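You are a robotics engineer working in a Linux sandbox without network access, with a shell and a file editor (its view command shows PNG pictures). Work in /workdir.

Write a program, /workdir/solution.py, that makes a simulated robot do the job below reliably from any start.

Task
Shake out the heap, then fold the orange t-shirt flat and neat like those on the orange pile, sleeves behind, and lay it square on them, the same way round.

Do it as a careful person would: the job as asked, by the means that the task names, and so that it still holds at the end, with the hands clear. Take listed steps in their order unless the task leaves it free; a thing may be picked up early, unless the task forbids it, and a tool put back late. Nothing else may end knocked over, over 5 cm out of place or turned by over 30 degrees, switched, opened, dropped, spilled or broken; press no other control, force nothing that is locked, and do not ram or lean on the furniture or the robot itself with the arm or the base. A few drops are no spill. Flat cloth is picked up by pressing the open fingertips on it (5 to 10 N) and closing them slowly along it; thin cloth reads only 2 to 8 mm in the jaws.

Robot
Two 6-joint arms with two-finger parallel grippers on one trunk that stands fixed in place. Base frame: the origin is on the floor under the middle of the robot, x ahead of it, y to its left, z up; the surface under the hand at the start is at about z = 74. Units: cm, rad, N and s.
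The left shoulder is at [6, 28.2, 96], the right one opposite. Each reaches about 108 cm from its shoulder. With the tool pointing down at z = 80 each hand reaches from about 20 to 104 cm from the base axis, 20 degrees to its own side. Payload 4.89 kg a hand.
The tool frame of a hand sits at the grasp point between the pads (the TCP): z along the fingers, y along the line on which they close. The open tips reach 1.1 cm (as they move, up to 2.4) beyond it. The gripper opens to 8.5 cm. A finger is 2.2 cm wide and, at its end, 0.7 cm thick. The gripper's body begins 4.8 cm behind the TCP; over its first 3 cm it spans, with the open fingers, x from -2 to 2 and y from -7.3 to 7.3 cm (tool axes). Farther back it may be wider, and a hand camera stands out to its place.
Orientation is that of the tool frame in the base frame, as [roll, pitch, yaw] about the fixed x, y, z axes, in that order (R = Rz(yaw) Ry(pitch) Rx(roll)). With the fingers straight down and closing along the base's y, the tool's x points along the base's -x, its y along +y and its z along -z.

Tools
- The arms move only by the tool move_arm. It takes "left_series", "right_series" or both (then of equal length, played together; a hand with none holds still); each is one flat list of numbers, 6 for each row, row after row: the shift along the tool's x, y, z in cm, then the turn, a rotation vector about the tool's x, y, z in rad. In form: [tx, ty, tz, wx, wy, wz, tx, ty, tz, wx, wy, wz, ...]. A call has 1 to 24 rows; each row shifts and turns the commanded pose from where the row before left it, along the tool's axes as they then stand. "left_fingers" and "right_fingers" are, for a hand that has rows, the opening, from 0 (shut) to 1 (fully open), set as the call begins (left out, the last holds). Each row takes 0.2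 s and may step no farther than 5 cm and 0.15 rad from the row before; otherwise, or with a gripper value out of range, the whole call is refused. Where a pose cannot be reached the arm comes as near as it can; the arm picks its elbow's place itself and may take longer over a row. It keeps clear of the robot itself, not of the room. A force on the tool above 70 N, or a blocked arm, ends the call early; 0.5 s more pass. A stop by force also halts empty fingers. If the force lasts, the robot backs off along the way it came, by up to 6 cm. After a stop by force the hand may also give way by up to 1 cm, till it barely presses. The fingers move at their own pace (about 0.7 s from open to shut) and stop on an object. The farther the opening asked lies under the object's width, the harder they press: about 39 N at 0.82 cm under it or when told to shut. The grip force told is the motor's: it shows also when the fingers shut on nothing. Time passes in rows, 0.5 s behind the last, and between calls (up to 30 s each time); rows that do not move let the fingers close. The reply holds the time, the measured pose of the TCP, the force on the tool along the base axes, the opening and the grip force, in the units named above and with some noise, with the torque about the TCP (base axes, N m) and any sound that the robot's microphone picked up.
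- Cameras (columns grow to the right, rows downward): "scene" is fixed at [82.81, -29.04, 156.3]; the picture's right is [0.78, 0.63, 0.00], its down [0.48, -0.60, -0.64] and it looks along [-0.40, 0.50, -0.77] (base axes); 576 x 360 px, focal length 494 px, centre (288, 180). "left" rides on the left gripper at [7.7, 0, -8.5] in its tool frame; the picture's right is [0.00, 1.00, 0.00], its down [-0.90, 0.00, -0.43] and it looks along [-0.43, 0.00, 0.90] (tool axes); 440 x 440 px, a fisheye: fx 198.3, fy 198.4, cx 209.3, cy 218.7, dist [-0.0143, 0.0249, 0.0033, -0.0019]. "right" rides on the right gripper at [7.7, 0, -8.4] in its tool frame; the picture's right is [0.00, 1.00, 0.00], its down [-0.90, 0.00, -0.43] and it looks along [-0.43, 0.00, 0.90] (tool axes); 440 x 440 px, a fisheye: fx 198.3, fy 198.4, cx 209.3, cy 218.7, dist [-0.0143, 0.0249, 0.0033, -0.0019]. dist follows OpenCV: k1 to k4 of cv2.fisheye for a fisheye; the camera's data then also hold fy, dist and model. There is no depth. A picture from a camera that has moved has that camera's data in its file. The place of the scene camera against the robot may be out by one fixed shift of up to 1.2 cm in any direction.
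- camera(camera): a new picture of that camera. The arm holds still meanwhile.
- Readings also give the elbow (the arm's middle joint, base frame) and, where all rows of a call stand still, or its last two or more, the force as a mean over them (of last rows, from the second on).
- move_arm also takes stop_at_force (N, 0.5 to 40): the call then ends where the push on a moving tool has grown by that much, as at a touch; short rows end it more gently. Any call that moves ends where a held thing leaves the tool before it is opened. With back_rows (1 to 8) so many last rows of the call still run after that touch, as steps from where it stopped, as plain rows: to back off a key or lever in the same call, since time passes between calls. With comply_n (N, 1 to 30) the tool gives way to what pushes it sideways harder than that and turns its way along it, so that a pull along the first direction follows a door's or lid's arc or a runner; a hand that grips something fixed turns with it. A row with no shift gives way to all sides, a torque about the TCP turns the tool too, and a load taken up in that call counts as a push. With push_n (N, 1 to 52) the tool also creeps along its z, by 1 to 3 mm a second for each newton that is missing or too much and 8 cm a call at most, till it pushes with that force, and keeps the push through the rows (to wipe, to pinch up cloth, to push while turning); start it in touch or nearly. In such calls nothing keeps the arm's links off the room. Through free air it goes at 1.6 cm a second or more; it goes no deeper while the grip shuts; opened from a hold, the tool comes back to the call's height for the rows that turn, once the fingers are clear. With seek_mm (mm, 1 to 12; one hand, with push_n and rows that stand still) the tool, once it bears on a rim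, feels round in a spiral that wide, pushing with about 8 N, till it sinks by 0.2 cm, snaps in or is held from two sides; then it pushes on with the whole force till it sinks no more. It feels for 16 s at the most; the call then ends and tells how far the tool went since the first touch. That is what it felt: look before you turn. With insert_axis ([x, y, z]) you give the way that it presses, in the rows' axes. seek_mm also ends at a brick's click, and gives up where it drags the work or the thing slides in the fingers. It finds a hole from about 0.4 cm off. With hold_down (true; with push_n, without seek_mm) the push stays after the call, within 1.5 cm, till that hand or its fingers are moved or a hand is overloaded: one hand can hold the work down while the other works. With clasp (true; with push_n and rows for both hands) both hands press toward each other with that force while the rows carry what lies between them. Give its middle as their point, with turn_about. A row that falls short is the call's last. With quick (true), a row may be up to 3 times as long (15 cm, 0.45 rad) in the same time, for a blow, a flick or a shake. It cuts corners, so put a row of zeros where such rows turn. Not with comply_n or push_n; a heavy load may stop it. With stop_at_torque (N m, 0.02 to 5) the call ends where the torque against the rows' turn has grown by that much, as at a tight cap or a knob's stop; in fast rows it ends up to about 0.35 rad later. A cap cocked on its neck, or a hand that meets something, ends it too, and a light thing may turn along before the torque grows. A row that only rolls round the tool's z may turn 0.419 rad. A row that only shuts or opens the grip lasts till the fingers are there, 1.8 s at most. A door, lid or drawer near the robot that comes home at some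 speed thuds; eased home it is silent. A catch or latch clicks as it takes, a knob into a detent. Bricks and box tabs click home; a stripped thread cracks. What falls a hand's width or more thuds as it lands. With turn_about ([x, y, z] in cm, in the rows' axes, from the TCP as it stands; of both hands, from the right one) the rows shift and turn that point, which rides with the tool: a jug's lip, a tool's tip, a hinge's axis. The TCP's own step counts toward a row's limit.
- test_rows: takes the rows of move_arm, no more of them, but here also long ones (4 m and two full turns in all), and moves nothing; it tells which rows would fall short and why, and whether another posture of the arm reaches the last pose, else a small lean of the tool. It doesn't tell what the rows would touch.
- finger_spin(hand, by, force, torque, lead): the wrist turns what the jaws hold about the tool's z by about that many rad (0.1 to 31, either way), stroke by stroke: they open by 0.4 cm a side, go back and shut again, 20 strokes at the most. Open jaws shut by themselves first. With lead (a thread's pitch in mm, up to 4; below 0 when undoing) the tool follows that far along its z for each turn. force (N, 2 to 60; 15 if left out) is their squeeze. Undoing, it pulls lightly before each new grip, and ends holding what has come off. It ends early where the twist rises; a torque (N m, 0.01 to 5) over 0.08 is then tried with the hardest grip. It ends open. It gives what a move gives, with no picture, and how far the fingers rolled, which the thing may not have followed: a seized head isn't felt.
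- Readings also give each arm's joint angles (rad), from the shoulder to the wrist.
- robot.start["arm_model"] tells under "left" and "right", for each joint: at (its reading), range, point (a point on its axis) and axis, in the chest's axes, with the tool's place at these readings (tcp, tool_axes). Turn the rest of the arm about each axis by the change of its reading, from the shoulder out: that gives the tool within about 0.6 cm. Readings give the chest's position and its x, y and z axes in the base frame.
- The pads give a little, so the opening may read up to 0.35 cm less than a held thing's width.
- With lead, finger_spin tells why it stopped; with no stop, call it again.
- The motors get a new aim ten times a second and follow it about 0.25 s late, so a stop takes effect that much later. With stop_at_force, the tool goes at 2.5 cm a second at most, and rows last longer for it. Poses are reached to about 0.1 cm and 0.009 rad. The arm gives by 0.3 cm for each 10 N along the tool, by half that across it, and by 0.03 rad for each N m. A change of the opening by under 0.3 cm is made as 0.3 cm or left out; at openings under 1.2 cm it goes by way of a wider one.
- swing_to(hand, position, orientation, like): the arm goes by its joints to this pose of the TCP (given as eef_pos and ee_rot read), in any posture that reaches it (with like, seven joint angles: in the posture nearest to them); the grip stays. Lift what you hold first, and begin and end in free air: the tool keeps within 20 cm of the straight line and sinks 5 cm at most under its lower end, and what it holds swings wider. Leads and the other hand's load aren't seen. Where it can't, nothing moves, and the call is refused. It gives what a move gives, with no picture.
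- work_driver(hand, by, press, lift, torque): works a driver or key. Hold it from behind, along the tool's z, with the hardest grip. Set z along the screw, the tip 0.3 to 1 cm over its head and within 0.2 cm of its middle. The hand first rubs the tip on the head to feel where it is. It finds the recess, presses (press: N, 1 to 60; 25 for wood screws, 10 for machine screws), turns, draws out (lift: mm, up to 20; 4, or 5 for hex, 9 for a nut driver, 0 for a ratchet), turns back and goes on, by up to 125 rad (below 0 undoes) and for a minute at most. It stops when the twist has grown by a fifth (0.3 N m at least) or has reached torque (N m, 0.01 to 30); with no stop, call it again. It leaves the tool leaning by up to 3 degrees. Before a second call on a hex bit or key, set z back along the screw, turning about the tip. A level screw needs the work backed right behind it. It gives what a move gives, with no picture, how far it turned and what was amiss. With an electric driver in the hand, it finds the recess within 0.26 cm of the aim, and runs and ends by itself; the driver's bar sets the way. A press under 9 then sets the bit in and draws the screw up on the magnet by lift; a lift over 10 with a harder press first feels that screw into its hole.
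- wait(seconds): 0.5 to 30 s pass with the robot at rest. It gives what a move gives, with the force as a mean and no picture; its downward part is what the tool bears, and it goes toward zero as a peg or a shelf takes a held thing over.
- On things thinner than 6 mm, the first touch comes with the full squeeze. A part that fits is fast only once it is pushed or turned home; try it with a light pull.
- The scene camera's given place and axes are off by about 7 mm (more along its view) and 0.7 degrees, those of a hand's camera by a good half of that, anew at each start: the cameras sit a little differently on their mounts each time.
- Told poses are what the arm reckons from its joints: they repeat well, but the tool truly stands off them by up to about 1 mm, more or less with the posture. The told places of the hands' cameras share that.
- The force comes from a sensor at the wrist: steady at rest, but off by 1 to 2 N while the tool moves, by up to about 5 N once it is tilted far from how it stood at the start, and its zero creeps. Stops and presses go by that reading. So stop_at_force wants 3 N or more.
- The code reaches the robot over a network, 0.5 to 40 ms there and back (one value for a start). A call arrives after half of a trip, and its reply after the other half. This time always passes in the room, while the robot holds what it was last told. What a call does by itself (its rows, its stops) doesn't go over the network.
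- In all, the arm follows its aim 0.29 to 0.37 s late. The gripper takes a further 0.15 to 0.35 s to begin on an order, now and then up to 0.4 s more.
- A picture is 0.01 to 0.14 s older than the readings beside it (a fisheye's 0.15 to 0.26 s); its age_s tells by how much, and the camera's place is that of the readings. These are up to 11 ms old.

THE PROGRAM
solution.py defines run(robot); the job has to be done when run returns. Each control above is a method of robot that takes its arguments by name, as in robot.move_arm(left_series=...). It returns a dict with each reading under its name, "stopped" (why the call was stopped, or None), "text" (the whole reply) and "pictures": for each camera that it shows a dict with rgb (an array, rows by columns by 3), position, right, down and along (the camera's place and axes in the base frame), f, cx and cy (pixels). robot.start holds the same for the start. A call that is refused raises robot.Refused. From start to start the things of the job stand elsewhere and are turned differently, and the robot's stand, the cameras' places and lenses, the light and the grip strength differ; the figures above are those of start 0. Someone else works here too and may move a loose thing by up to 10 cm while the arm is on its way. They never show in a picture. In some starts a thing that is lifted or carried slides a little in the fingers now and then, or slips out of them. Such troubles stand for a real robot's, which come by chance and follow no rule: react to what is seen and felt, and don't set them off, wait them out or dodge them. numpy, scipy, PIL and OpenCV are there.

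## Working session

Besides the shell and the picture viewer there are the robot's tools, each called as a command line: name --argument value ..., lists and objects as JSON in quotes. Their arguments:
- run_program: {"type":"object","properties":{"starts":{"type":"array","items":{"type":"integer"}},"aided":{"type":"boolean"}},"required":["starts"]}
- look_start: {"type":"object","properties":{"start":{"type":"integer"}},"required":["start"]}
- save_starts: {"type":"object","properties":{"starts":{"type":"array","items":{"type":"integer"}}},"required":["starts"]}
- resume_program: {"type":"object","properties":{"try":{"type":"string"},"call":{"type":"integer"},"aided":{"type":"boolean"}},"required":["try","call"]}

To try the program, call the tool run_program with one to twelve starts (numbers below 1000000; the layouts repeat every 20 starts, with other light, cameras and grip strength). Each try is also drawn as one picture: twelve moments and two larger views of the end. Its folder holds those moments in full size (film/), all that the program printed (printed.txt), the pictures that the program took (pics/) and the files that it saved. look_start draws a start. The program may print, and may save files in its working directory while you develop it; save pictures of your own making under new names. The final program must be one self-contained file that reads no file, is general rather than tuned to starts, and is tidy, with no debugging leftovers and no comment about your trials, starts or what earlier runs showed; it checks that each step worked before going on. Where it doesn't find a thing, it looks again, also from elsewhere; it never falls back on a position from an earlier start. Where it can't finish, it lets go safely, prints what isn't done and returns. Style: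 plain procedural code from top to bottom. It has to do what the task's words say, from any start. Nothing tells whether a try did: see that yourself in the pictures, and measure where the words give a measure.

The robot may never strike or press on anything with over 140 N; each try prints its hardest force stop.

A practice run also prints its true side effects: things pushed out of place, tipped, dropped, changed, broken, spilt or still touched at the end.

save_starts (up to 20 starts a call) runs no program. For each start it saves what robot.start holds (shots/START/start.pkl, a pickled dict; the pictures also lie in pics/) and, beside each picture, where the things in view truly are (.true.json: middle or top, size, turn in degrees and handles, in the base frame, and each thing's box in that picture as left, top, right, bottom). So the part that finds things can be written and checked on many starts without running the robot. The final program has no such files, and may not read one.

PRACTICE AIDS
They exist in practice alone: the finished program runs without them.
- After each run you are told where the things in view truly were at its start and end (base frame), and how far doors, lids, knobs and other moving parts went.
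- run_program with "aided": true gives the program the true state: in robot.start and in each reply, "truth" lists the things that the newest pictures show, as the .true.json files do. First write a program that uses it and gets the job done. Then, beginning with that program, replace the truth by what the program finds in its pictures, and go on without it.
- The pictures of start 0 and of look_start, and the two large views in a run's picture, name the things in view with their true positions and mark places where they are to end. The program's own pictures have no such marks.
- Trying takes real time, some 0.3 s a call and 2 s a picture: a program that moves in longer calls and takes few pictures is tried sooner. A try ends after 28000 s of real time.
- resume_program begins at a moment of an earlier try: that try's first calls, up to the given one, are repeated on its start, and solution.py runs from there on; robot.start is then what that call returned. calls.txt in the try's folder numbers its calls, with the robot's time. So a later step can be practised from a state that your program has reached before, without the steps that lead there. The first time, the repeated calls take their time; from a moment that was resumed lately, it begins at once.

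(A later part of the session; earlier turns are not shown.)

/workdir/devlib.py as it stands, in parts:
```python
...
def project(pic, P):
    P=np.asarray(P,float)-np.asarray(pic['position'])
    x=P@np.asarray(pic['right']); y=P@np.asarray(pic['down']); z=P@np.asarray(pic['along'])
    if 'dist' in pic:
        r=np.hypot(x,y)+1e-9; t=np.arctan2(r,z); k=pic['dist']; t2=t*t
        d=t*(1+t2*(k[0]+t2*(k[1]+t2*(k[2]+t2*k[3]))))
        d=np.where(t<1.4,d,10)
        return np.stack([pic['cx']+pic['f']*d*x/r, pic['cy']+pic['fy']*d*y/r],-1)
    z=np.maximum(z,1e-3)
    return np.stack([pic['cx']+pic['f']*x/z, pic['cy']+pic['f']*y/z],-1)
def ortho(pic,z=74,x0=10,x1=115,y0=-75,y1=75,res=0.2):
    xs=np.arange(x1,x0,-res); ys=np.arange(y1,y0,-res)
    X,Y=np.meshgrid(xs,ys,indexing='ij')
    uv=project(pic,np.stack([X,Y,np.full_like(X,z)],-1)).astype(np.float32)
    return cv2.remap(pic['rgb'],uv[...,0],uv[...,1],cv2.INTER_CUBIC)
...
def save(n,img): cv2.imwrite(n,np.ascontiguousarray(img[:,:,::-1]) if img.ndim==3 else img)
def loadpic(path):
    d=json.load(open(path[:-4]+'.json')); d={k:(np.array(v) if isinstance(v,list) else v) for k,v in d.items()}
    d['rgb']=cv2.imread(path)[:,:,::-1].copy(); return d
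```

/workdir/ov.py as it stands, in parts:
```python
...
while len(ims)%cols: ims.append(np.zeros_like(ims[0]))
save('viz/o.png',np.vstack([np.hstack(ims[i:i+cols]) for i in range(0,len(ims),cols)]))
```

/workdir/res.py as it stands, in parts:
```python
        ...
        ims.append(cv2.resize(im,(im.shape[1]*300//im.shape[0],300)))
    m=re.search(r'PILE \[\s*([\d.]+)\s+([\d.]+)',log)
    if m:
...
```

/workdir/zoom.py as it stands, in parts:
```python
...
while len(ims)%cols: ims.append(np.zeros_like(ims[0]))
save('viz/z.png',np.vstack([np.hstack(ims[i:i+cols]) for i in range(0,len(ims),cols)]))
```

View /workdir/viz/r1.png

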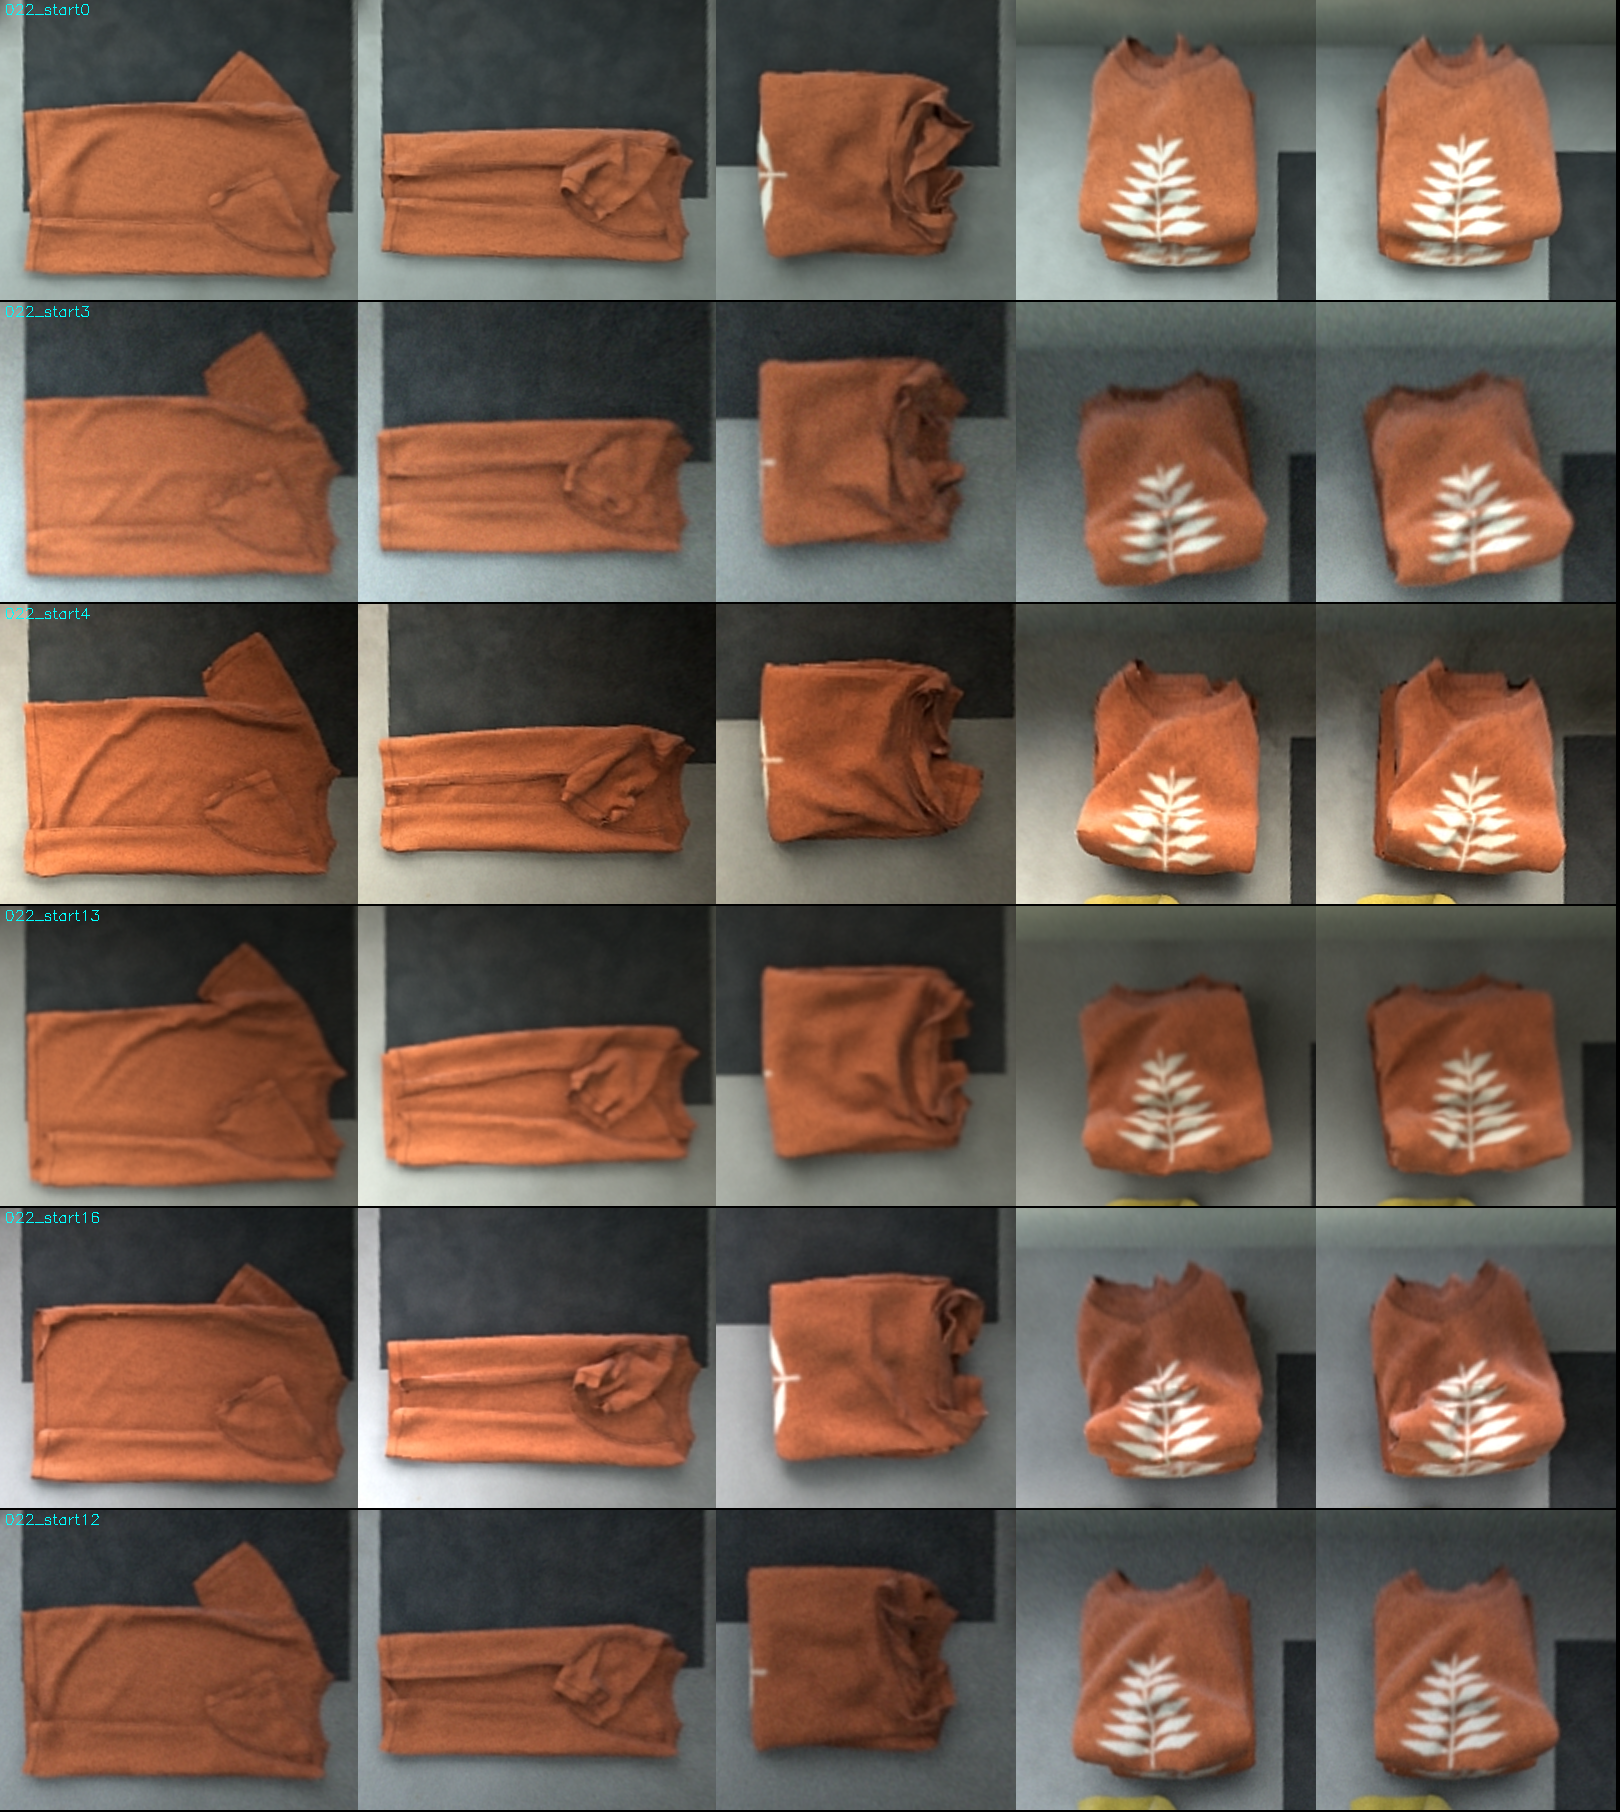

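View /workdir/viz/r.png

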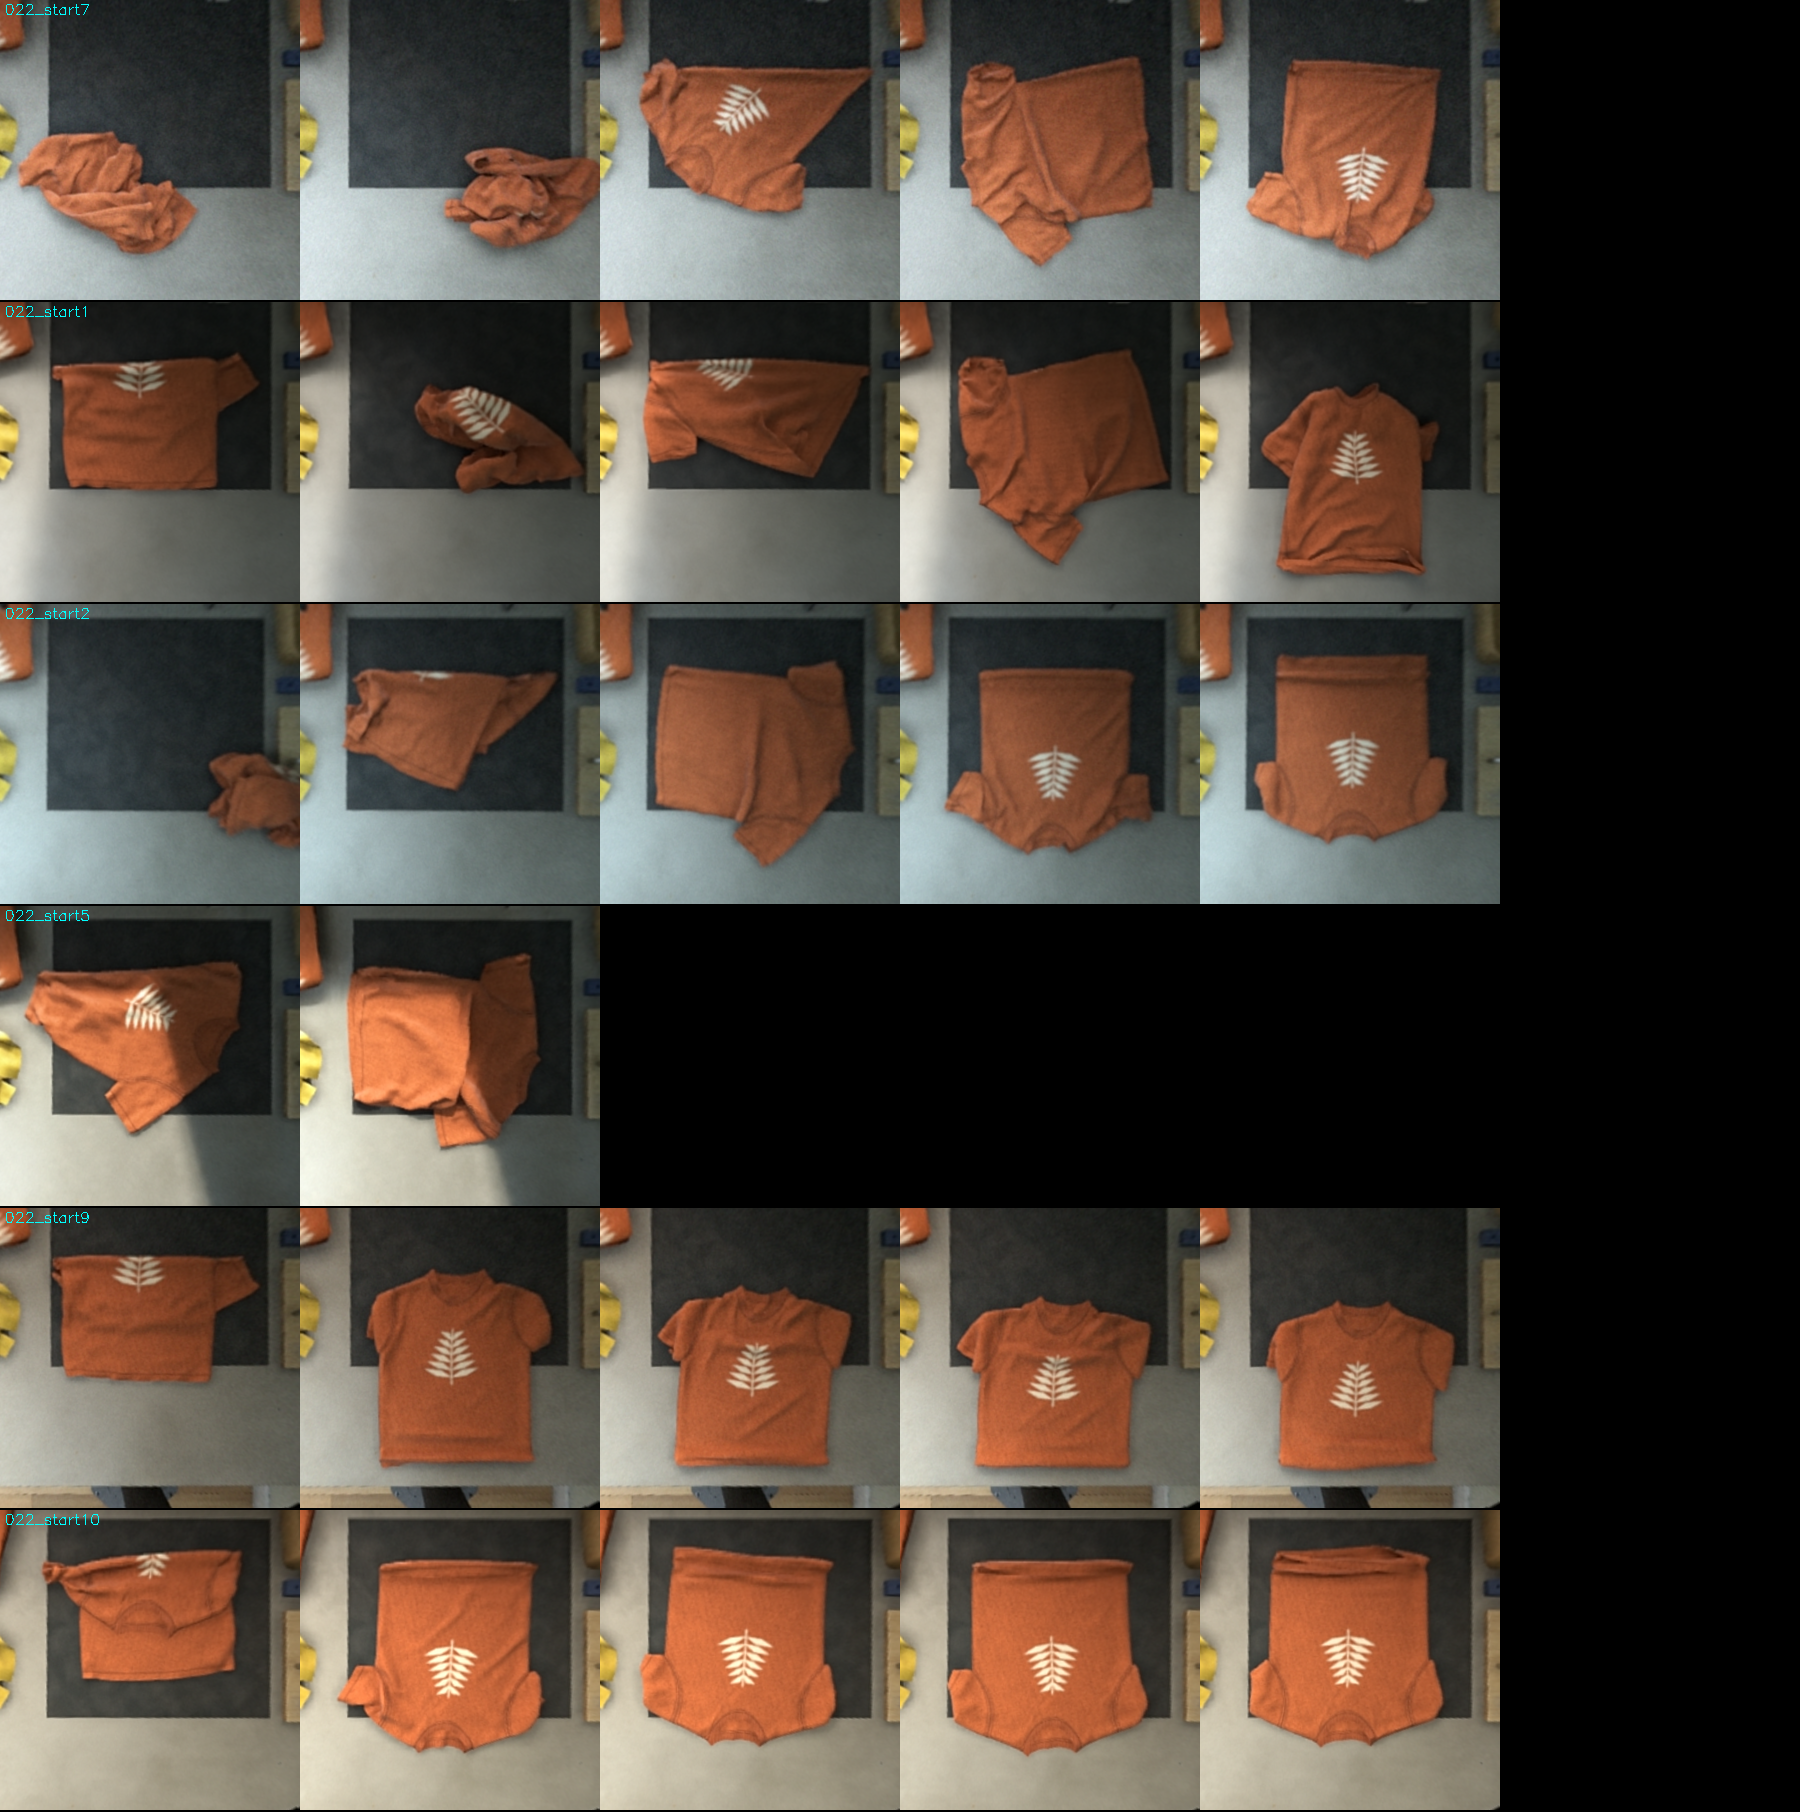

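```bash
cd /workdir && python3 - <<'E'
import glob, cv2, numpy as np
from devlib import *
ims=[]
for d,ks in (('022_start10',(3,4,5,6)),('022_start9',(3,4)),('022_start2',(5,6)),('022_start3',(3,4)),('022_start4',(3,4)),('022_start12',(3,4)),('022_start13',(3,)),('022_start0',(3,))):
  for k in ks:
    R=sorted(glob.glob(f'runs/{d}/pics/*_right.png'))
    p=loadpic(R[k]); yc=p['position'][1]+13
    im=ortho(p,75,30,86,yc-24,yc+24,0.12); cv2.putText(im,d+' '+str(k),(4,14),0,0.5,(0,255,255),1); ims.append(im[:466,:400])
save('viz/o.png',np.vstack([np.hstack(ims[i:i+4]) for i in range(0,16,4)]))
E
grep -B3 SETBACK runs/022_start{7,1,2}/log.txt | grep -v "\[\[" | cut -c1-200; grep MISSED runs/022_start5/log.txt | head -1 | sed 's/.*chest axes//' | cut -c1-600
```

```text
runs/022_start7/log.txt-  half 15.4 pull 0.1
runs/022_start7/log.txt-  half 17.1 pull -0.1
runs/022_start7/log.txt-  half 18.8 pull 0.8
runs/022_start7/log.txt:SETBACK a move ended early (stopped in row 1 (right hand): the held thing left the tool; the commanded pose is now the measured one)
--
runs/022_start7/log.txt-  half 17.8 pull -0.2
runs/022_start7/log.txt-  half 19.5 pull -0.1
runs/022_start7/log.txt-  half 21.2 pull 0.2
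runs/022_start7/log.txt:SETBACK a move ended early (stopped in row 1 (left hand): the held thing left the tool; the commanded pose is now the measured one)
--
runs/022_start1/log.txt-  lifted t=50.5 l [62.89, 13.34, 126.39] F[0.1, -0.4, -0.1] gap 0.48 r [62.66, -17.23, 126.4] F[0.0, -2.5, -0.6] gap 0.36
runs/022_start1/log.txt-  half 14.9 pull 0.9
runs/022_start1/log.txt:SETBACK a move ended early (stopped in row 1 (left hand): the held thing left the tool; the commanded pose is now the measured one)
--
runs/022_start2/log.txt-  half 18.7 pull 0.5
runs/022_start2/log.txt-  half 20.4 pull 1.5
runs/022_start2/log.txt-  half 22.1 pull 5.5
runs/022_start2/log.txt:SETBACK a move ended early (stopped in row 3 (left hand): the held thing left the tool; the commanded pose is now the measured one)
: [[1.0, 0.0, 0.0], [0.0, 1.0, 0.0], [0.0, 0.0, 1.0]]
```

View /workdir/viz/o.png

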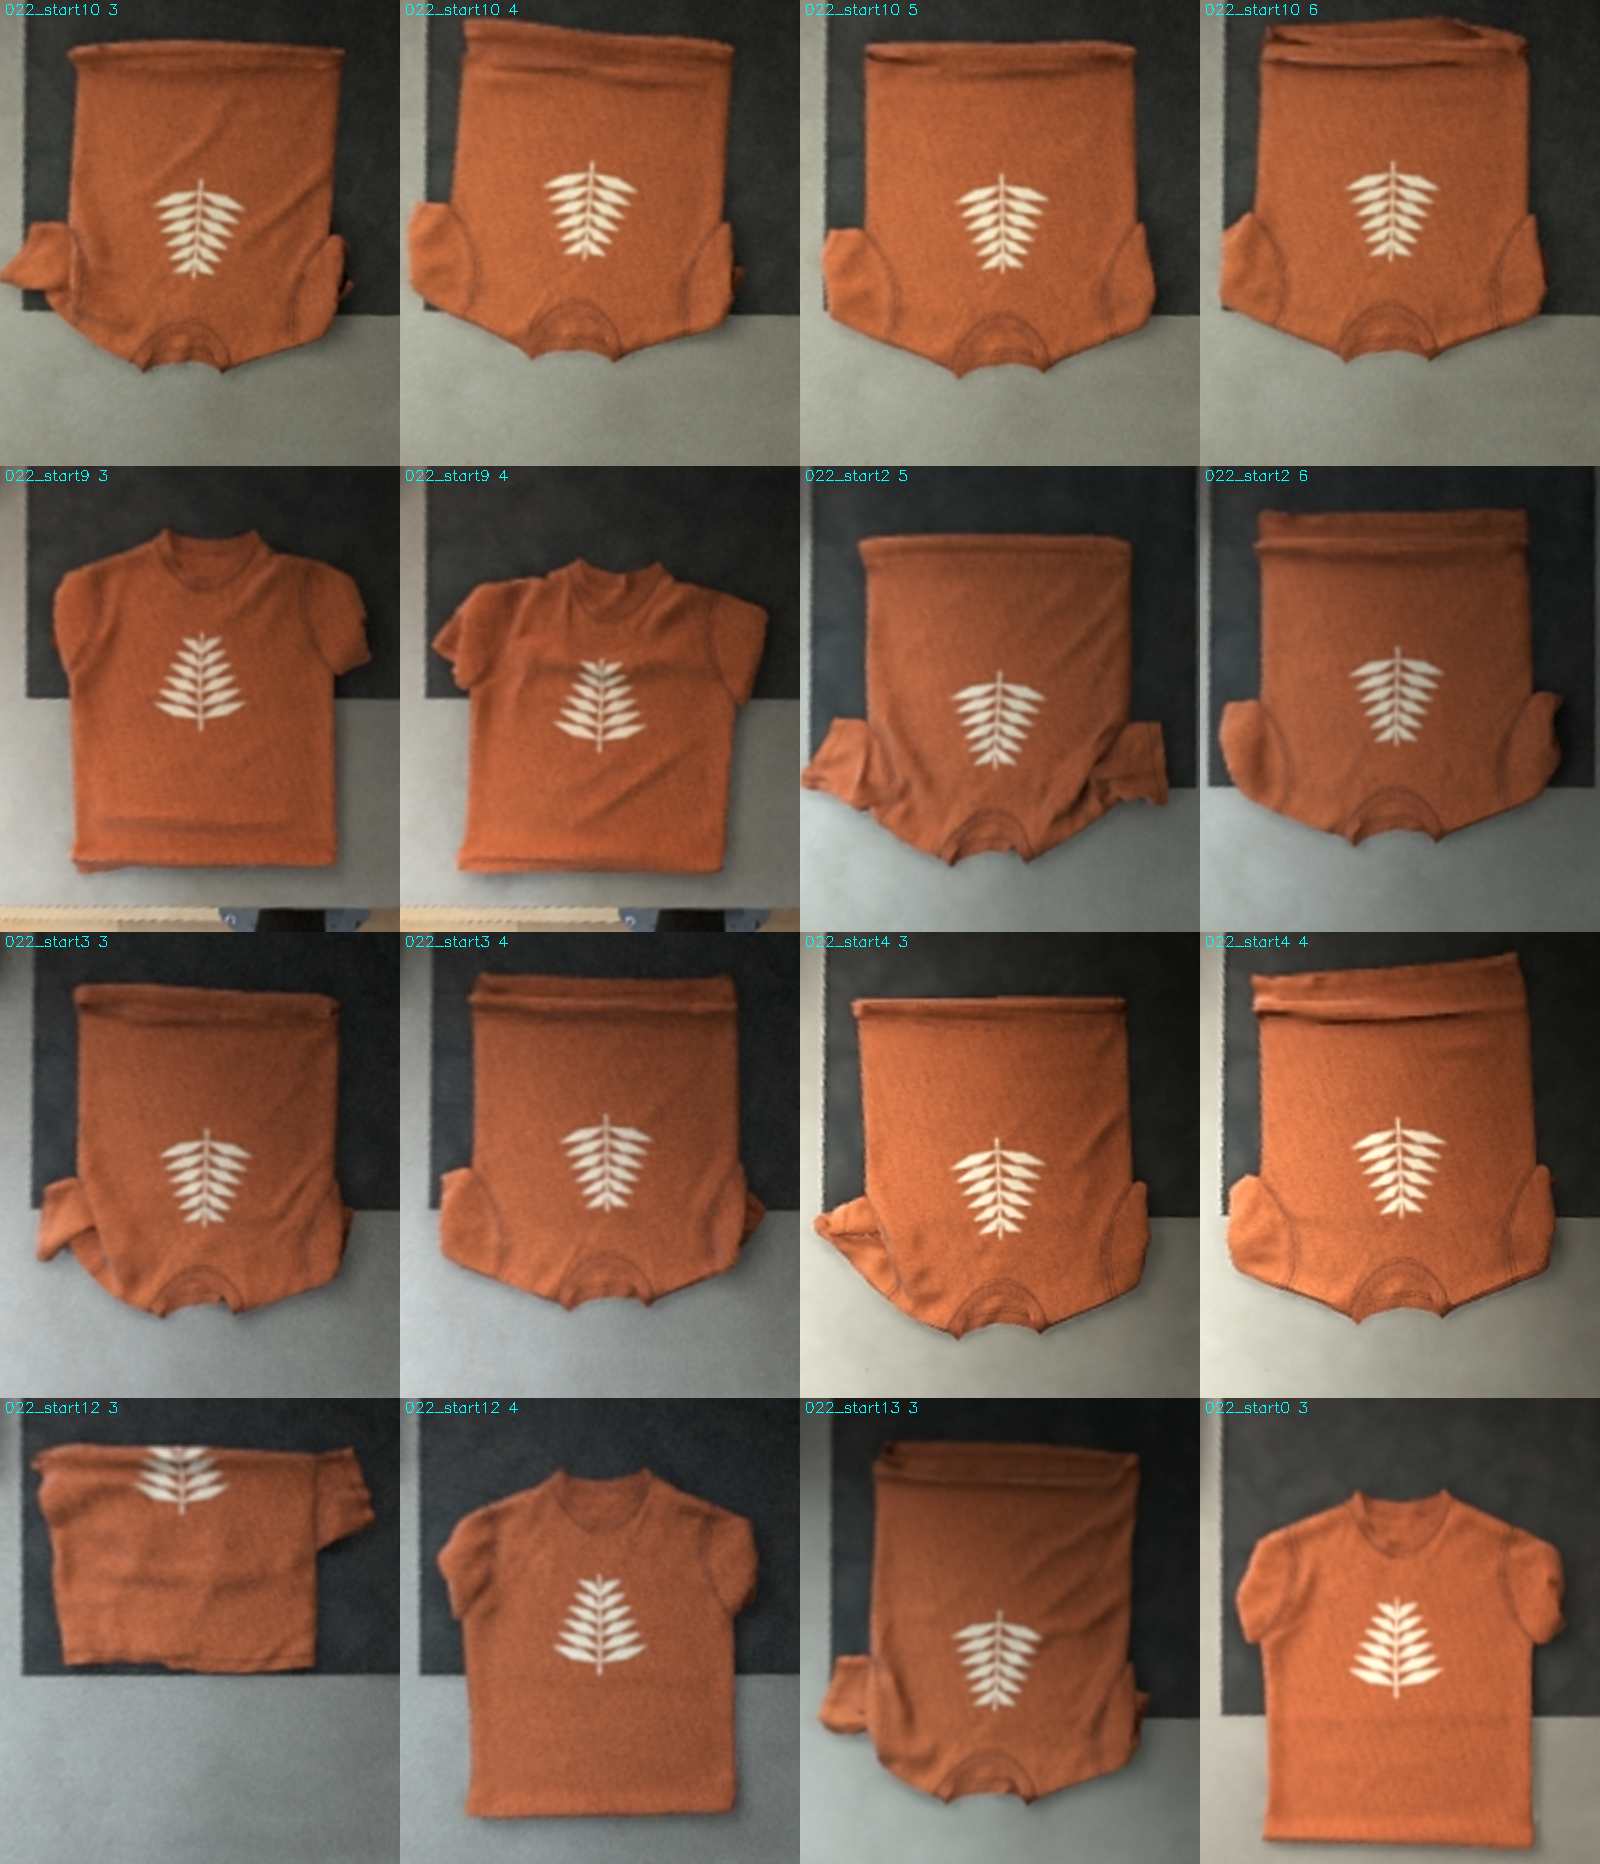

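```bash
cd /workdir && cat > side.py <<'E'
"""side.py runs... : the last n right-camera pictures, cropped round the pile"""
import sys, glob, re, cv2, numpy as np
from devlib import *
rows=[]; n=int(sys.argv[1])
for d in sys.argv[2:]:
    log=open(d+'/log.txt').read(); x,y=map(float,re.search(r'PILE \[\s*([\d.]+)\s+([\d.]+)',log).groups())
    ims=[]
    for f in sorted(glob.glob(d+'/pics/*_right.png'))[-n:]:
        p=loadpic(f); a=np.linspace(-20,20,360); h=np.linspace(30,-3,297)
        P=np.stack(np.broadcast_arrays(x+a[None,:],y-4,74+h[:,None]),-1)
        uv=project(p,P).astype(np.float32); im=cv2.remap(p['rgb'],uv[...,0],uv[...,1],cv2.INTER_CUBIC)
        ims.append((255*(im/255.)**0.7).astype(np.uint8))
    im=np.hstack(ims); cv2.putText(im,d.split('/')[-1],(4,14),0,0.5,(0,255,255),1); rows.append(im)
save('viz/z.png',np.vstack(rows))
E
python3 side.py 5 runs/022_start{0,13,3,4,12,16}; for s in 0 13 3 4 12 16; do echo "== $s"; grep -E "variant|strip|  packet \[|PILE|grip |DONE" runs/022_start$s/log.txt | cut -c1-130; grep -A1 -E "^  (packet t|hanging|end)" runs/022_start$s/log.txt | grep "\[\[" ; done
```

```text
== 0
variant (22, 25, 38, 48, 0.5)
  strip (43.48467254638672, 18.447038650512695) hem -21.17 -8.85 7.7 top 21.74 chest [-9.18  9.18]
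  packet [47.88  7.94] [ 0.01 -1.  ] length 20.2 width 18.0 misfit 0.27 out 0.2
PILE [85.38 42.38] [ 1. -0.] 21.5 18.0 3.4
  grip 5.63
DONE [85.25 41.89] [ 1.   -0.04] 21.83 18.09 7.8
       [[47.3, -10.9, 76.6], [52.0, -11.6, 77.2], [45.6, 0.5, 75.1], [53.1, -3.1, 74.8]] neck [47.6, -10.7, 74.4] open 0.25 top 79.9
       [[46.2, -7.5, 83.7], [52.0, -7.3, 84.0], [45.7, -5.8, 97.4], [53.1, -3.5, 93.1]] neck [48.1, -5.0, 84.3] open 0.1 top 105.3
       [[97.4, 44.9, 78.3], [91.0, 39.8, 78.3], [84.3, 44.5, 79.6], [88.7, 37.6, 81.3]] neck [97.2, 41.9, 80.4] open 0.24 top 83.1
== 13
variant (22, 25, 38, 48, 5)
  strip (19.139694213867188, 43.784934997558594) hem -21.62 -8.68 7.55 top 21.89 chest [-9.51  9.46]
  packet [48.52  8.63] [ 0.04 -1.  ] length 20.6 width 18.5 misfit 0.13 out 0.2
PILE [83.35 46.91] [0.99 0.14] 21.5 18.35 3.6
  grip 5.63
DONE [80.89 46.37] [1.   0.09] 18.8 18.02 8.2
       [[48.9, -10.9, 74.9], [52.9, -11.1, 74.8], [46.2, -0.5, 75.7], [53.4, -2.7, 75.1]] neck [49.9, -10.5, 74.4] open 0.26 top 79.1
       [[48.7, -5.6, 85.9], [52.1, -6.8, 85.5], [46.9, -6.4, 96.3], [52.9, -5.5, 92.6]] neck [49.9, -1.8, 85.2] open 0.1 top 105.3
       [[90.1, 49.0, 79.7], [89.1, 43.6, 78.3], [81.8, 49.3, 79.1], [85.1, 43.0, 80.7]] neck [91.4, 46.4, 79.4] open 0.23 top 83.6
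== 3
variant (22, 25, 38, 48, 5)
  strip (43.5, 18.5) hem -21.38 -8.98 8.0 top 21.75 chest [-9.    9.25]
  packet [49.03 14.16] [ 0.03 -1.  ] length 20.8 width 17.9 misfit 0.13 out 0.1
PILE [89.68 49.48] [0.99 0.17] 21.62 18.43 4.0
  grip 5.63
DONE [86.36 49.2 ] [0.99 0.16] 19.06 18.17 8.4
       [[47.6, -6.0, 75.7], [51.8, -3.2, 77.6], [45.4, 3.2, 75.6], [53.7, 2.8, 75.4]] neck [49.4, -5.4, 74.2] open 0.26 top 79.9
       [[48.2, -0.7, 85.4], [51.8, -0.4, 85.9], [45.9, -0.7, 95.1], [53.2, 0.2, 94.0]] neck [49.6, 3.9, 85.9] open 0.1 top 106.0
       [[95.7, 53.3, 79.3], [95.7, 45.9, 79.4], [87.5, 52.4, 79.0], [90.1, 45.0, 80.4]] neck [96.7, 49.8, 79.4] open 0.23 top 83.0
== 4
variant (21, 40, 55, 60, 3)
  strip (44.00613021850586, 17.974525451660156) hem -21.36 -8.96 6.53 top 22.0 chest [-8.82  8.97]
  packet [48.84  4.5 ] [ 0.03 -1.  ] length 21.4 width 17.5 misfit 0.15 out 0.1
PILE [87.99 38.71] [ 1.   -0.05] 21.81 18.53 3.8
  grip 5.63
DONE [86.35 37.92] [ 1.   -0.09] 20.85 18.46 7.8
       [[47.2, -16.6, 76.5], [49.5, -13.3, 77.1], [45.9, -5.5, 76.0], [53.9, -6.0, 75.4]] neck [50.1, -14.5, 74.2] open 0.24 top 79.5
       [[46.8, -10.4, 84.4], [50.4, -10.7, 85.3], [46.1, -9.6, 95.8], [54.0, -9.6, 94.4]] neck [49.8, -9.0, 85.9] open 0.1 top 105.3
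       [[96.5, 41.3, 78.4], [95.8, 36.8, 80.5], [86.6, 42.1, 79.0], [87.8, 33.6, 80.1]] neck [96.2, 36.6, 80.8] open 0.22 top 83.7
== 12
variant (21, 40, 55, 60, 3)
  strip (43.25, 18.5) hem -20.88 -9.0 7.94 top 21.62 chest [-9.25  9.  ]
  packet [49.25 14.3 ] [-0.01 -1.  ] length 20.7 width 18.0 misfit 0.21 out 0.1
PILE [87.9  48.52] [1.   0.05] 21.6 18.28 3.6
  grip 5.63
DONE [86.11 48.69] [1.   0.03] 19.33 17.82 8.4
       [[48.3, -5.5, 75.9], [53.0, -1.1, 79.4], [45.8, 4.9, 75.2], [54.0, 1.6, 75.0]] neck [48.7, -5.5, 74.2] open 0.26 top 79.6
       [[48.5, -1.5, 85.6], [52.6, -0.4, 86.9], [45.9, -0.1, 96.6], [54.1, 1.2, 92.9]] neck [49.6, 2.4, 84.5] open 0.11 top 106.0
       [[94.7, 50.1, 78.3], [94.0, 45.6, 78.9], [85.8, 51.8, 79.1], [89.6, 43.7, 80.5]] neck [96.6, 48.3, 78.9] open 0.24 top 83.2
== 16
variant (21, 40, 55, 60, 3)
  strip (18.749996185302734, 44.24999237060547) hem -21.38 -8.12 8.63 top 22.12 chest [-9.37  9.38]
  packet [47.44 12.12] [ 0.05 -1.  ] length 20.9 width 18.1 misfit 0.21 out 0.4
PILE [89.09 47.56] [1.   0.09] 21.43 18.38 3.8
  grip 5.63
DONE [87.17 47.29] [1.  0.1] 20.02 18.02 8.2
       [[46.8, -8.8, 75.6], [50.4, -7.9, 75.6], [47.7, 5.3, 75.9], [52.9, 0.8, 74.7]] neck [48.1, -7.2, 74.2] open 0.26 top 78.5
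       [[47.2, -3.4, 84.3], [50.1, -4.0, 86.3], [48.1, -2.4, 99.4], [52.5, -1.0, 93.3]] neck [47.2, 1.1, 85.3] open 0.1 top 105.8
       [[98.1, 51.1, 78.3], [96.8, 46.3, 79.9], [84.9, 47.8, 78.9], [90.8, 43.4, 80.4]] neck [98.2, 49.4, 79.3] open 0.24 top 84.0
```

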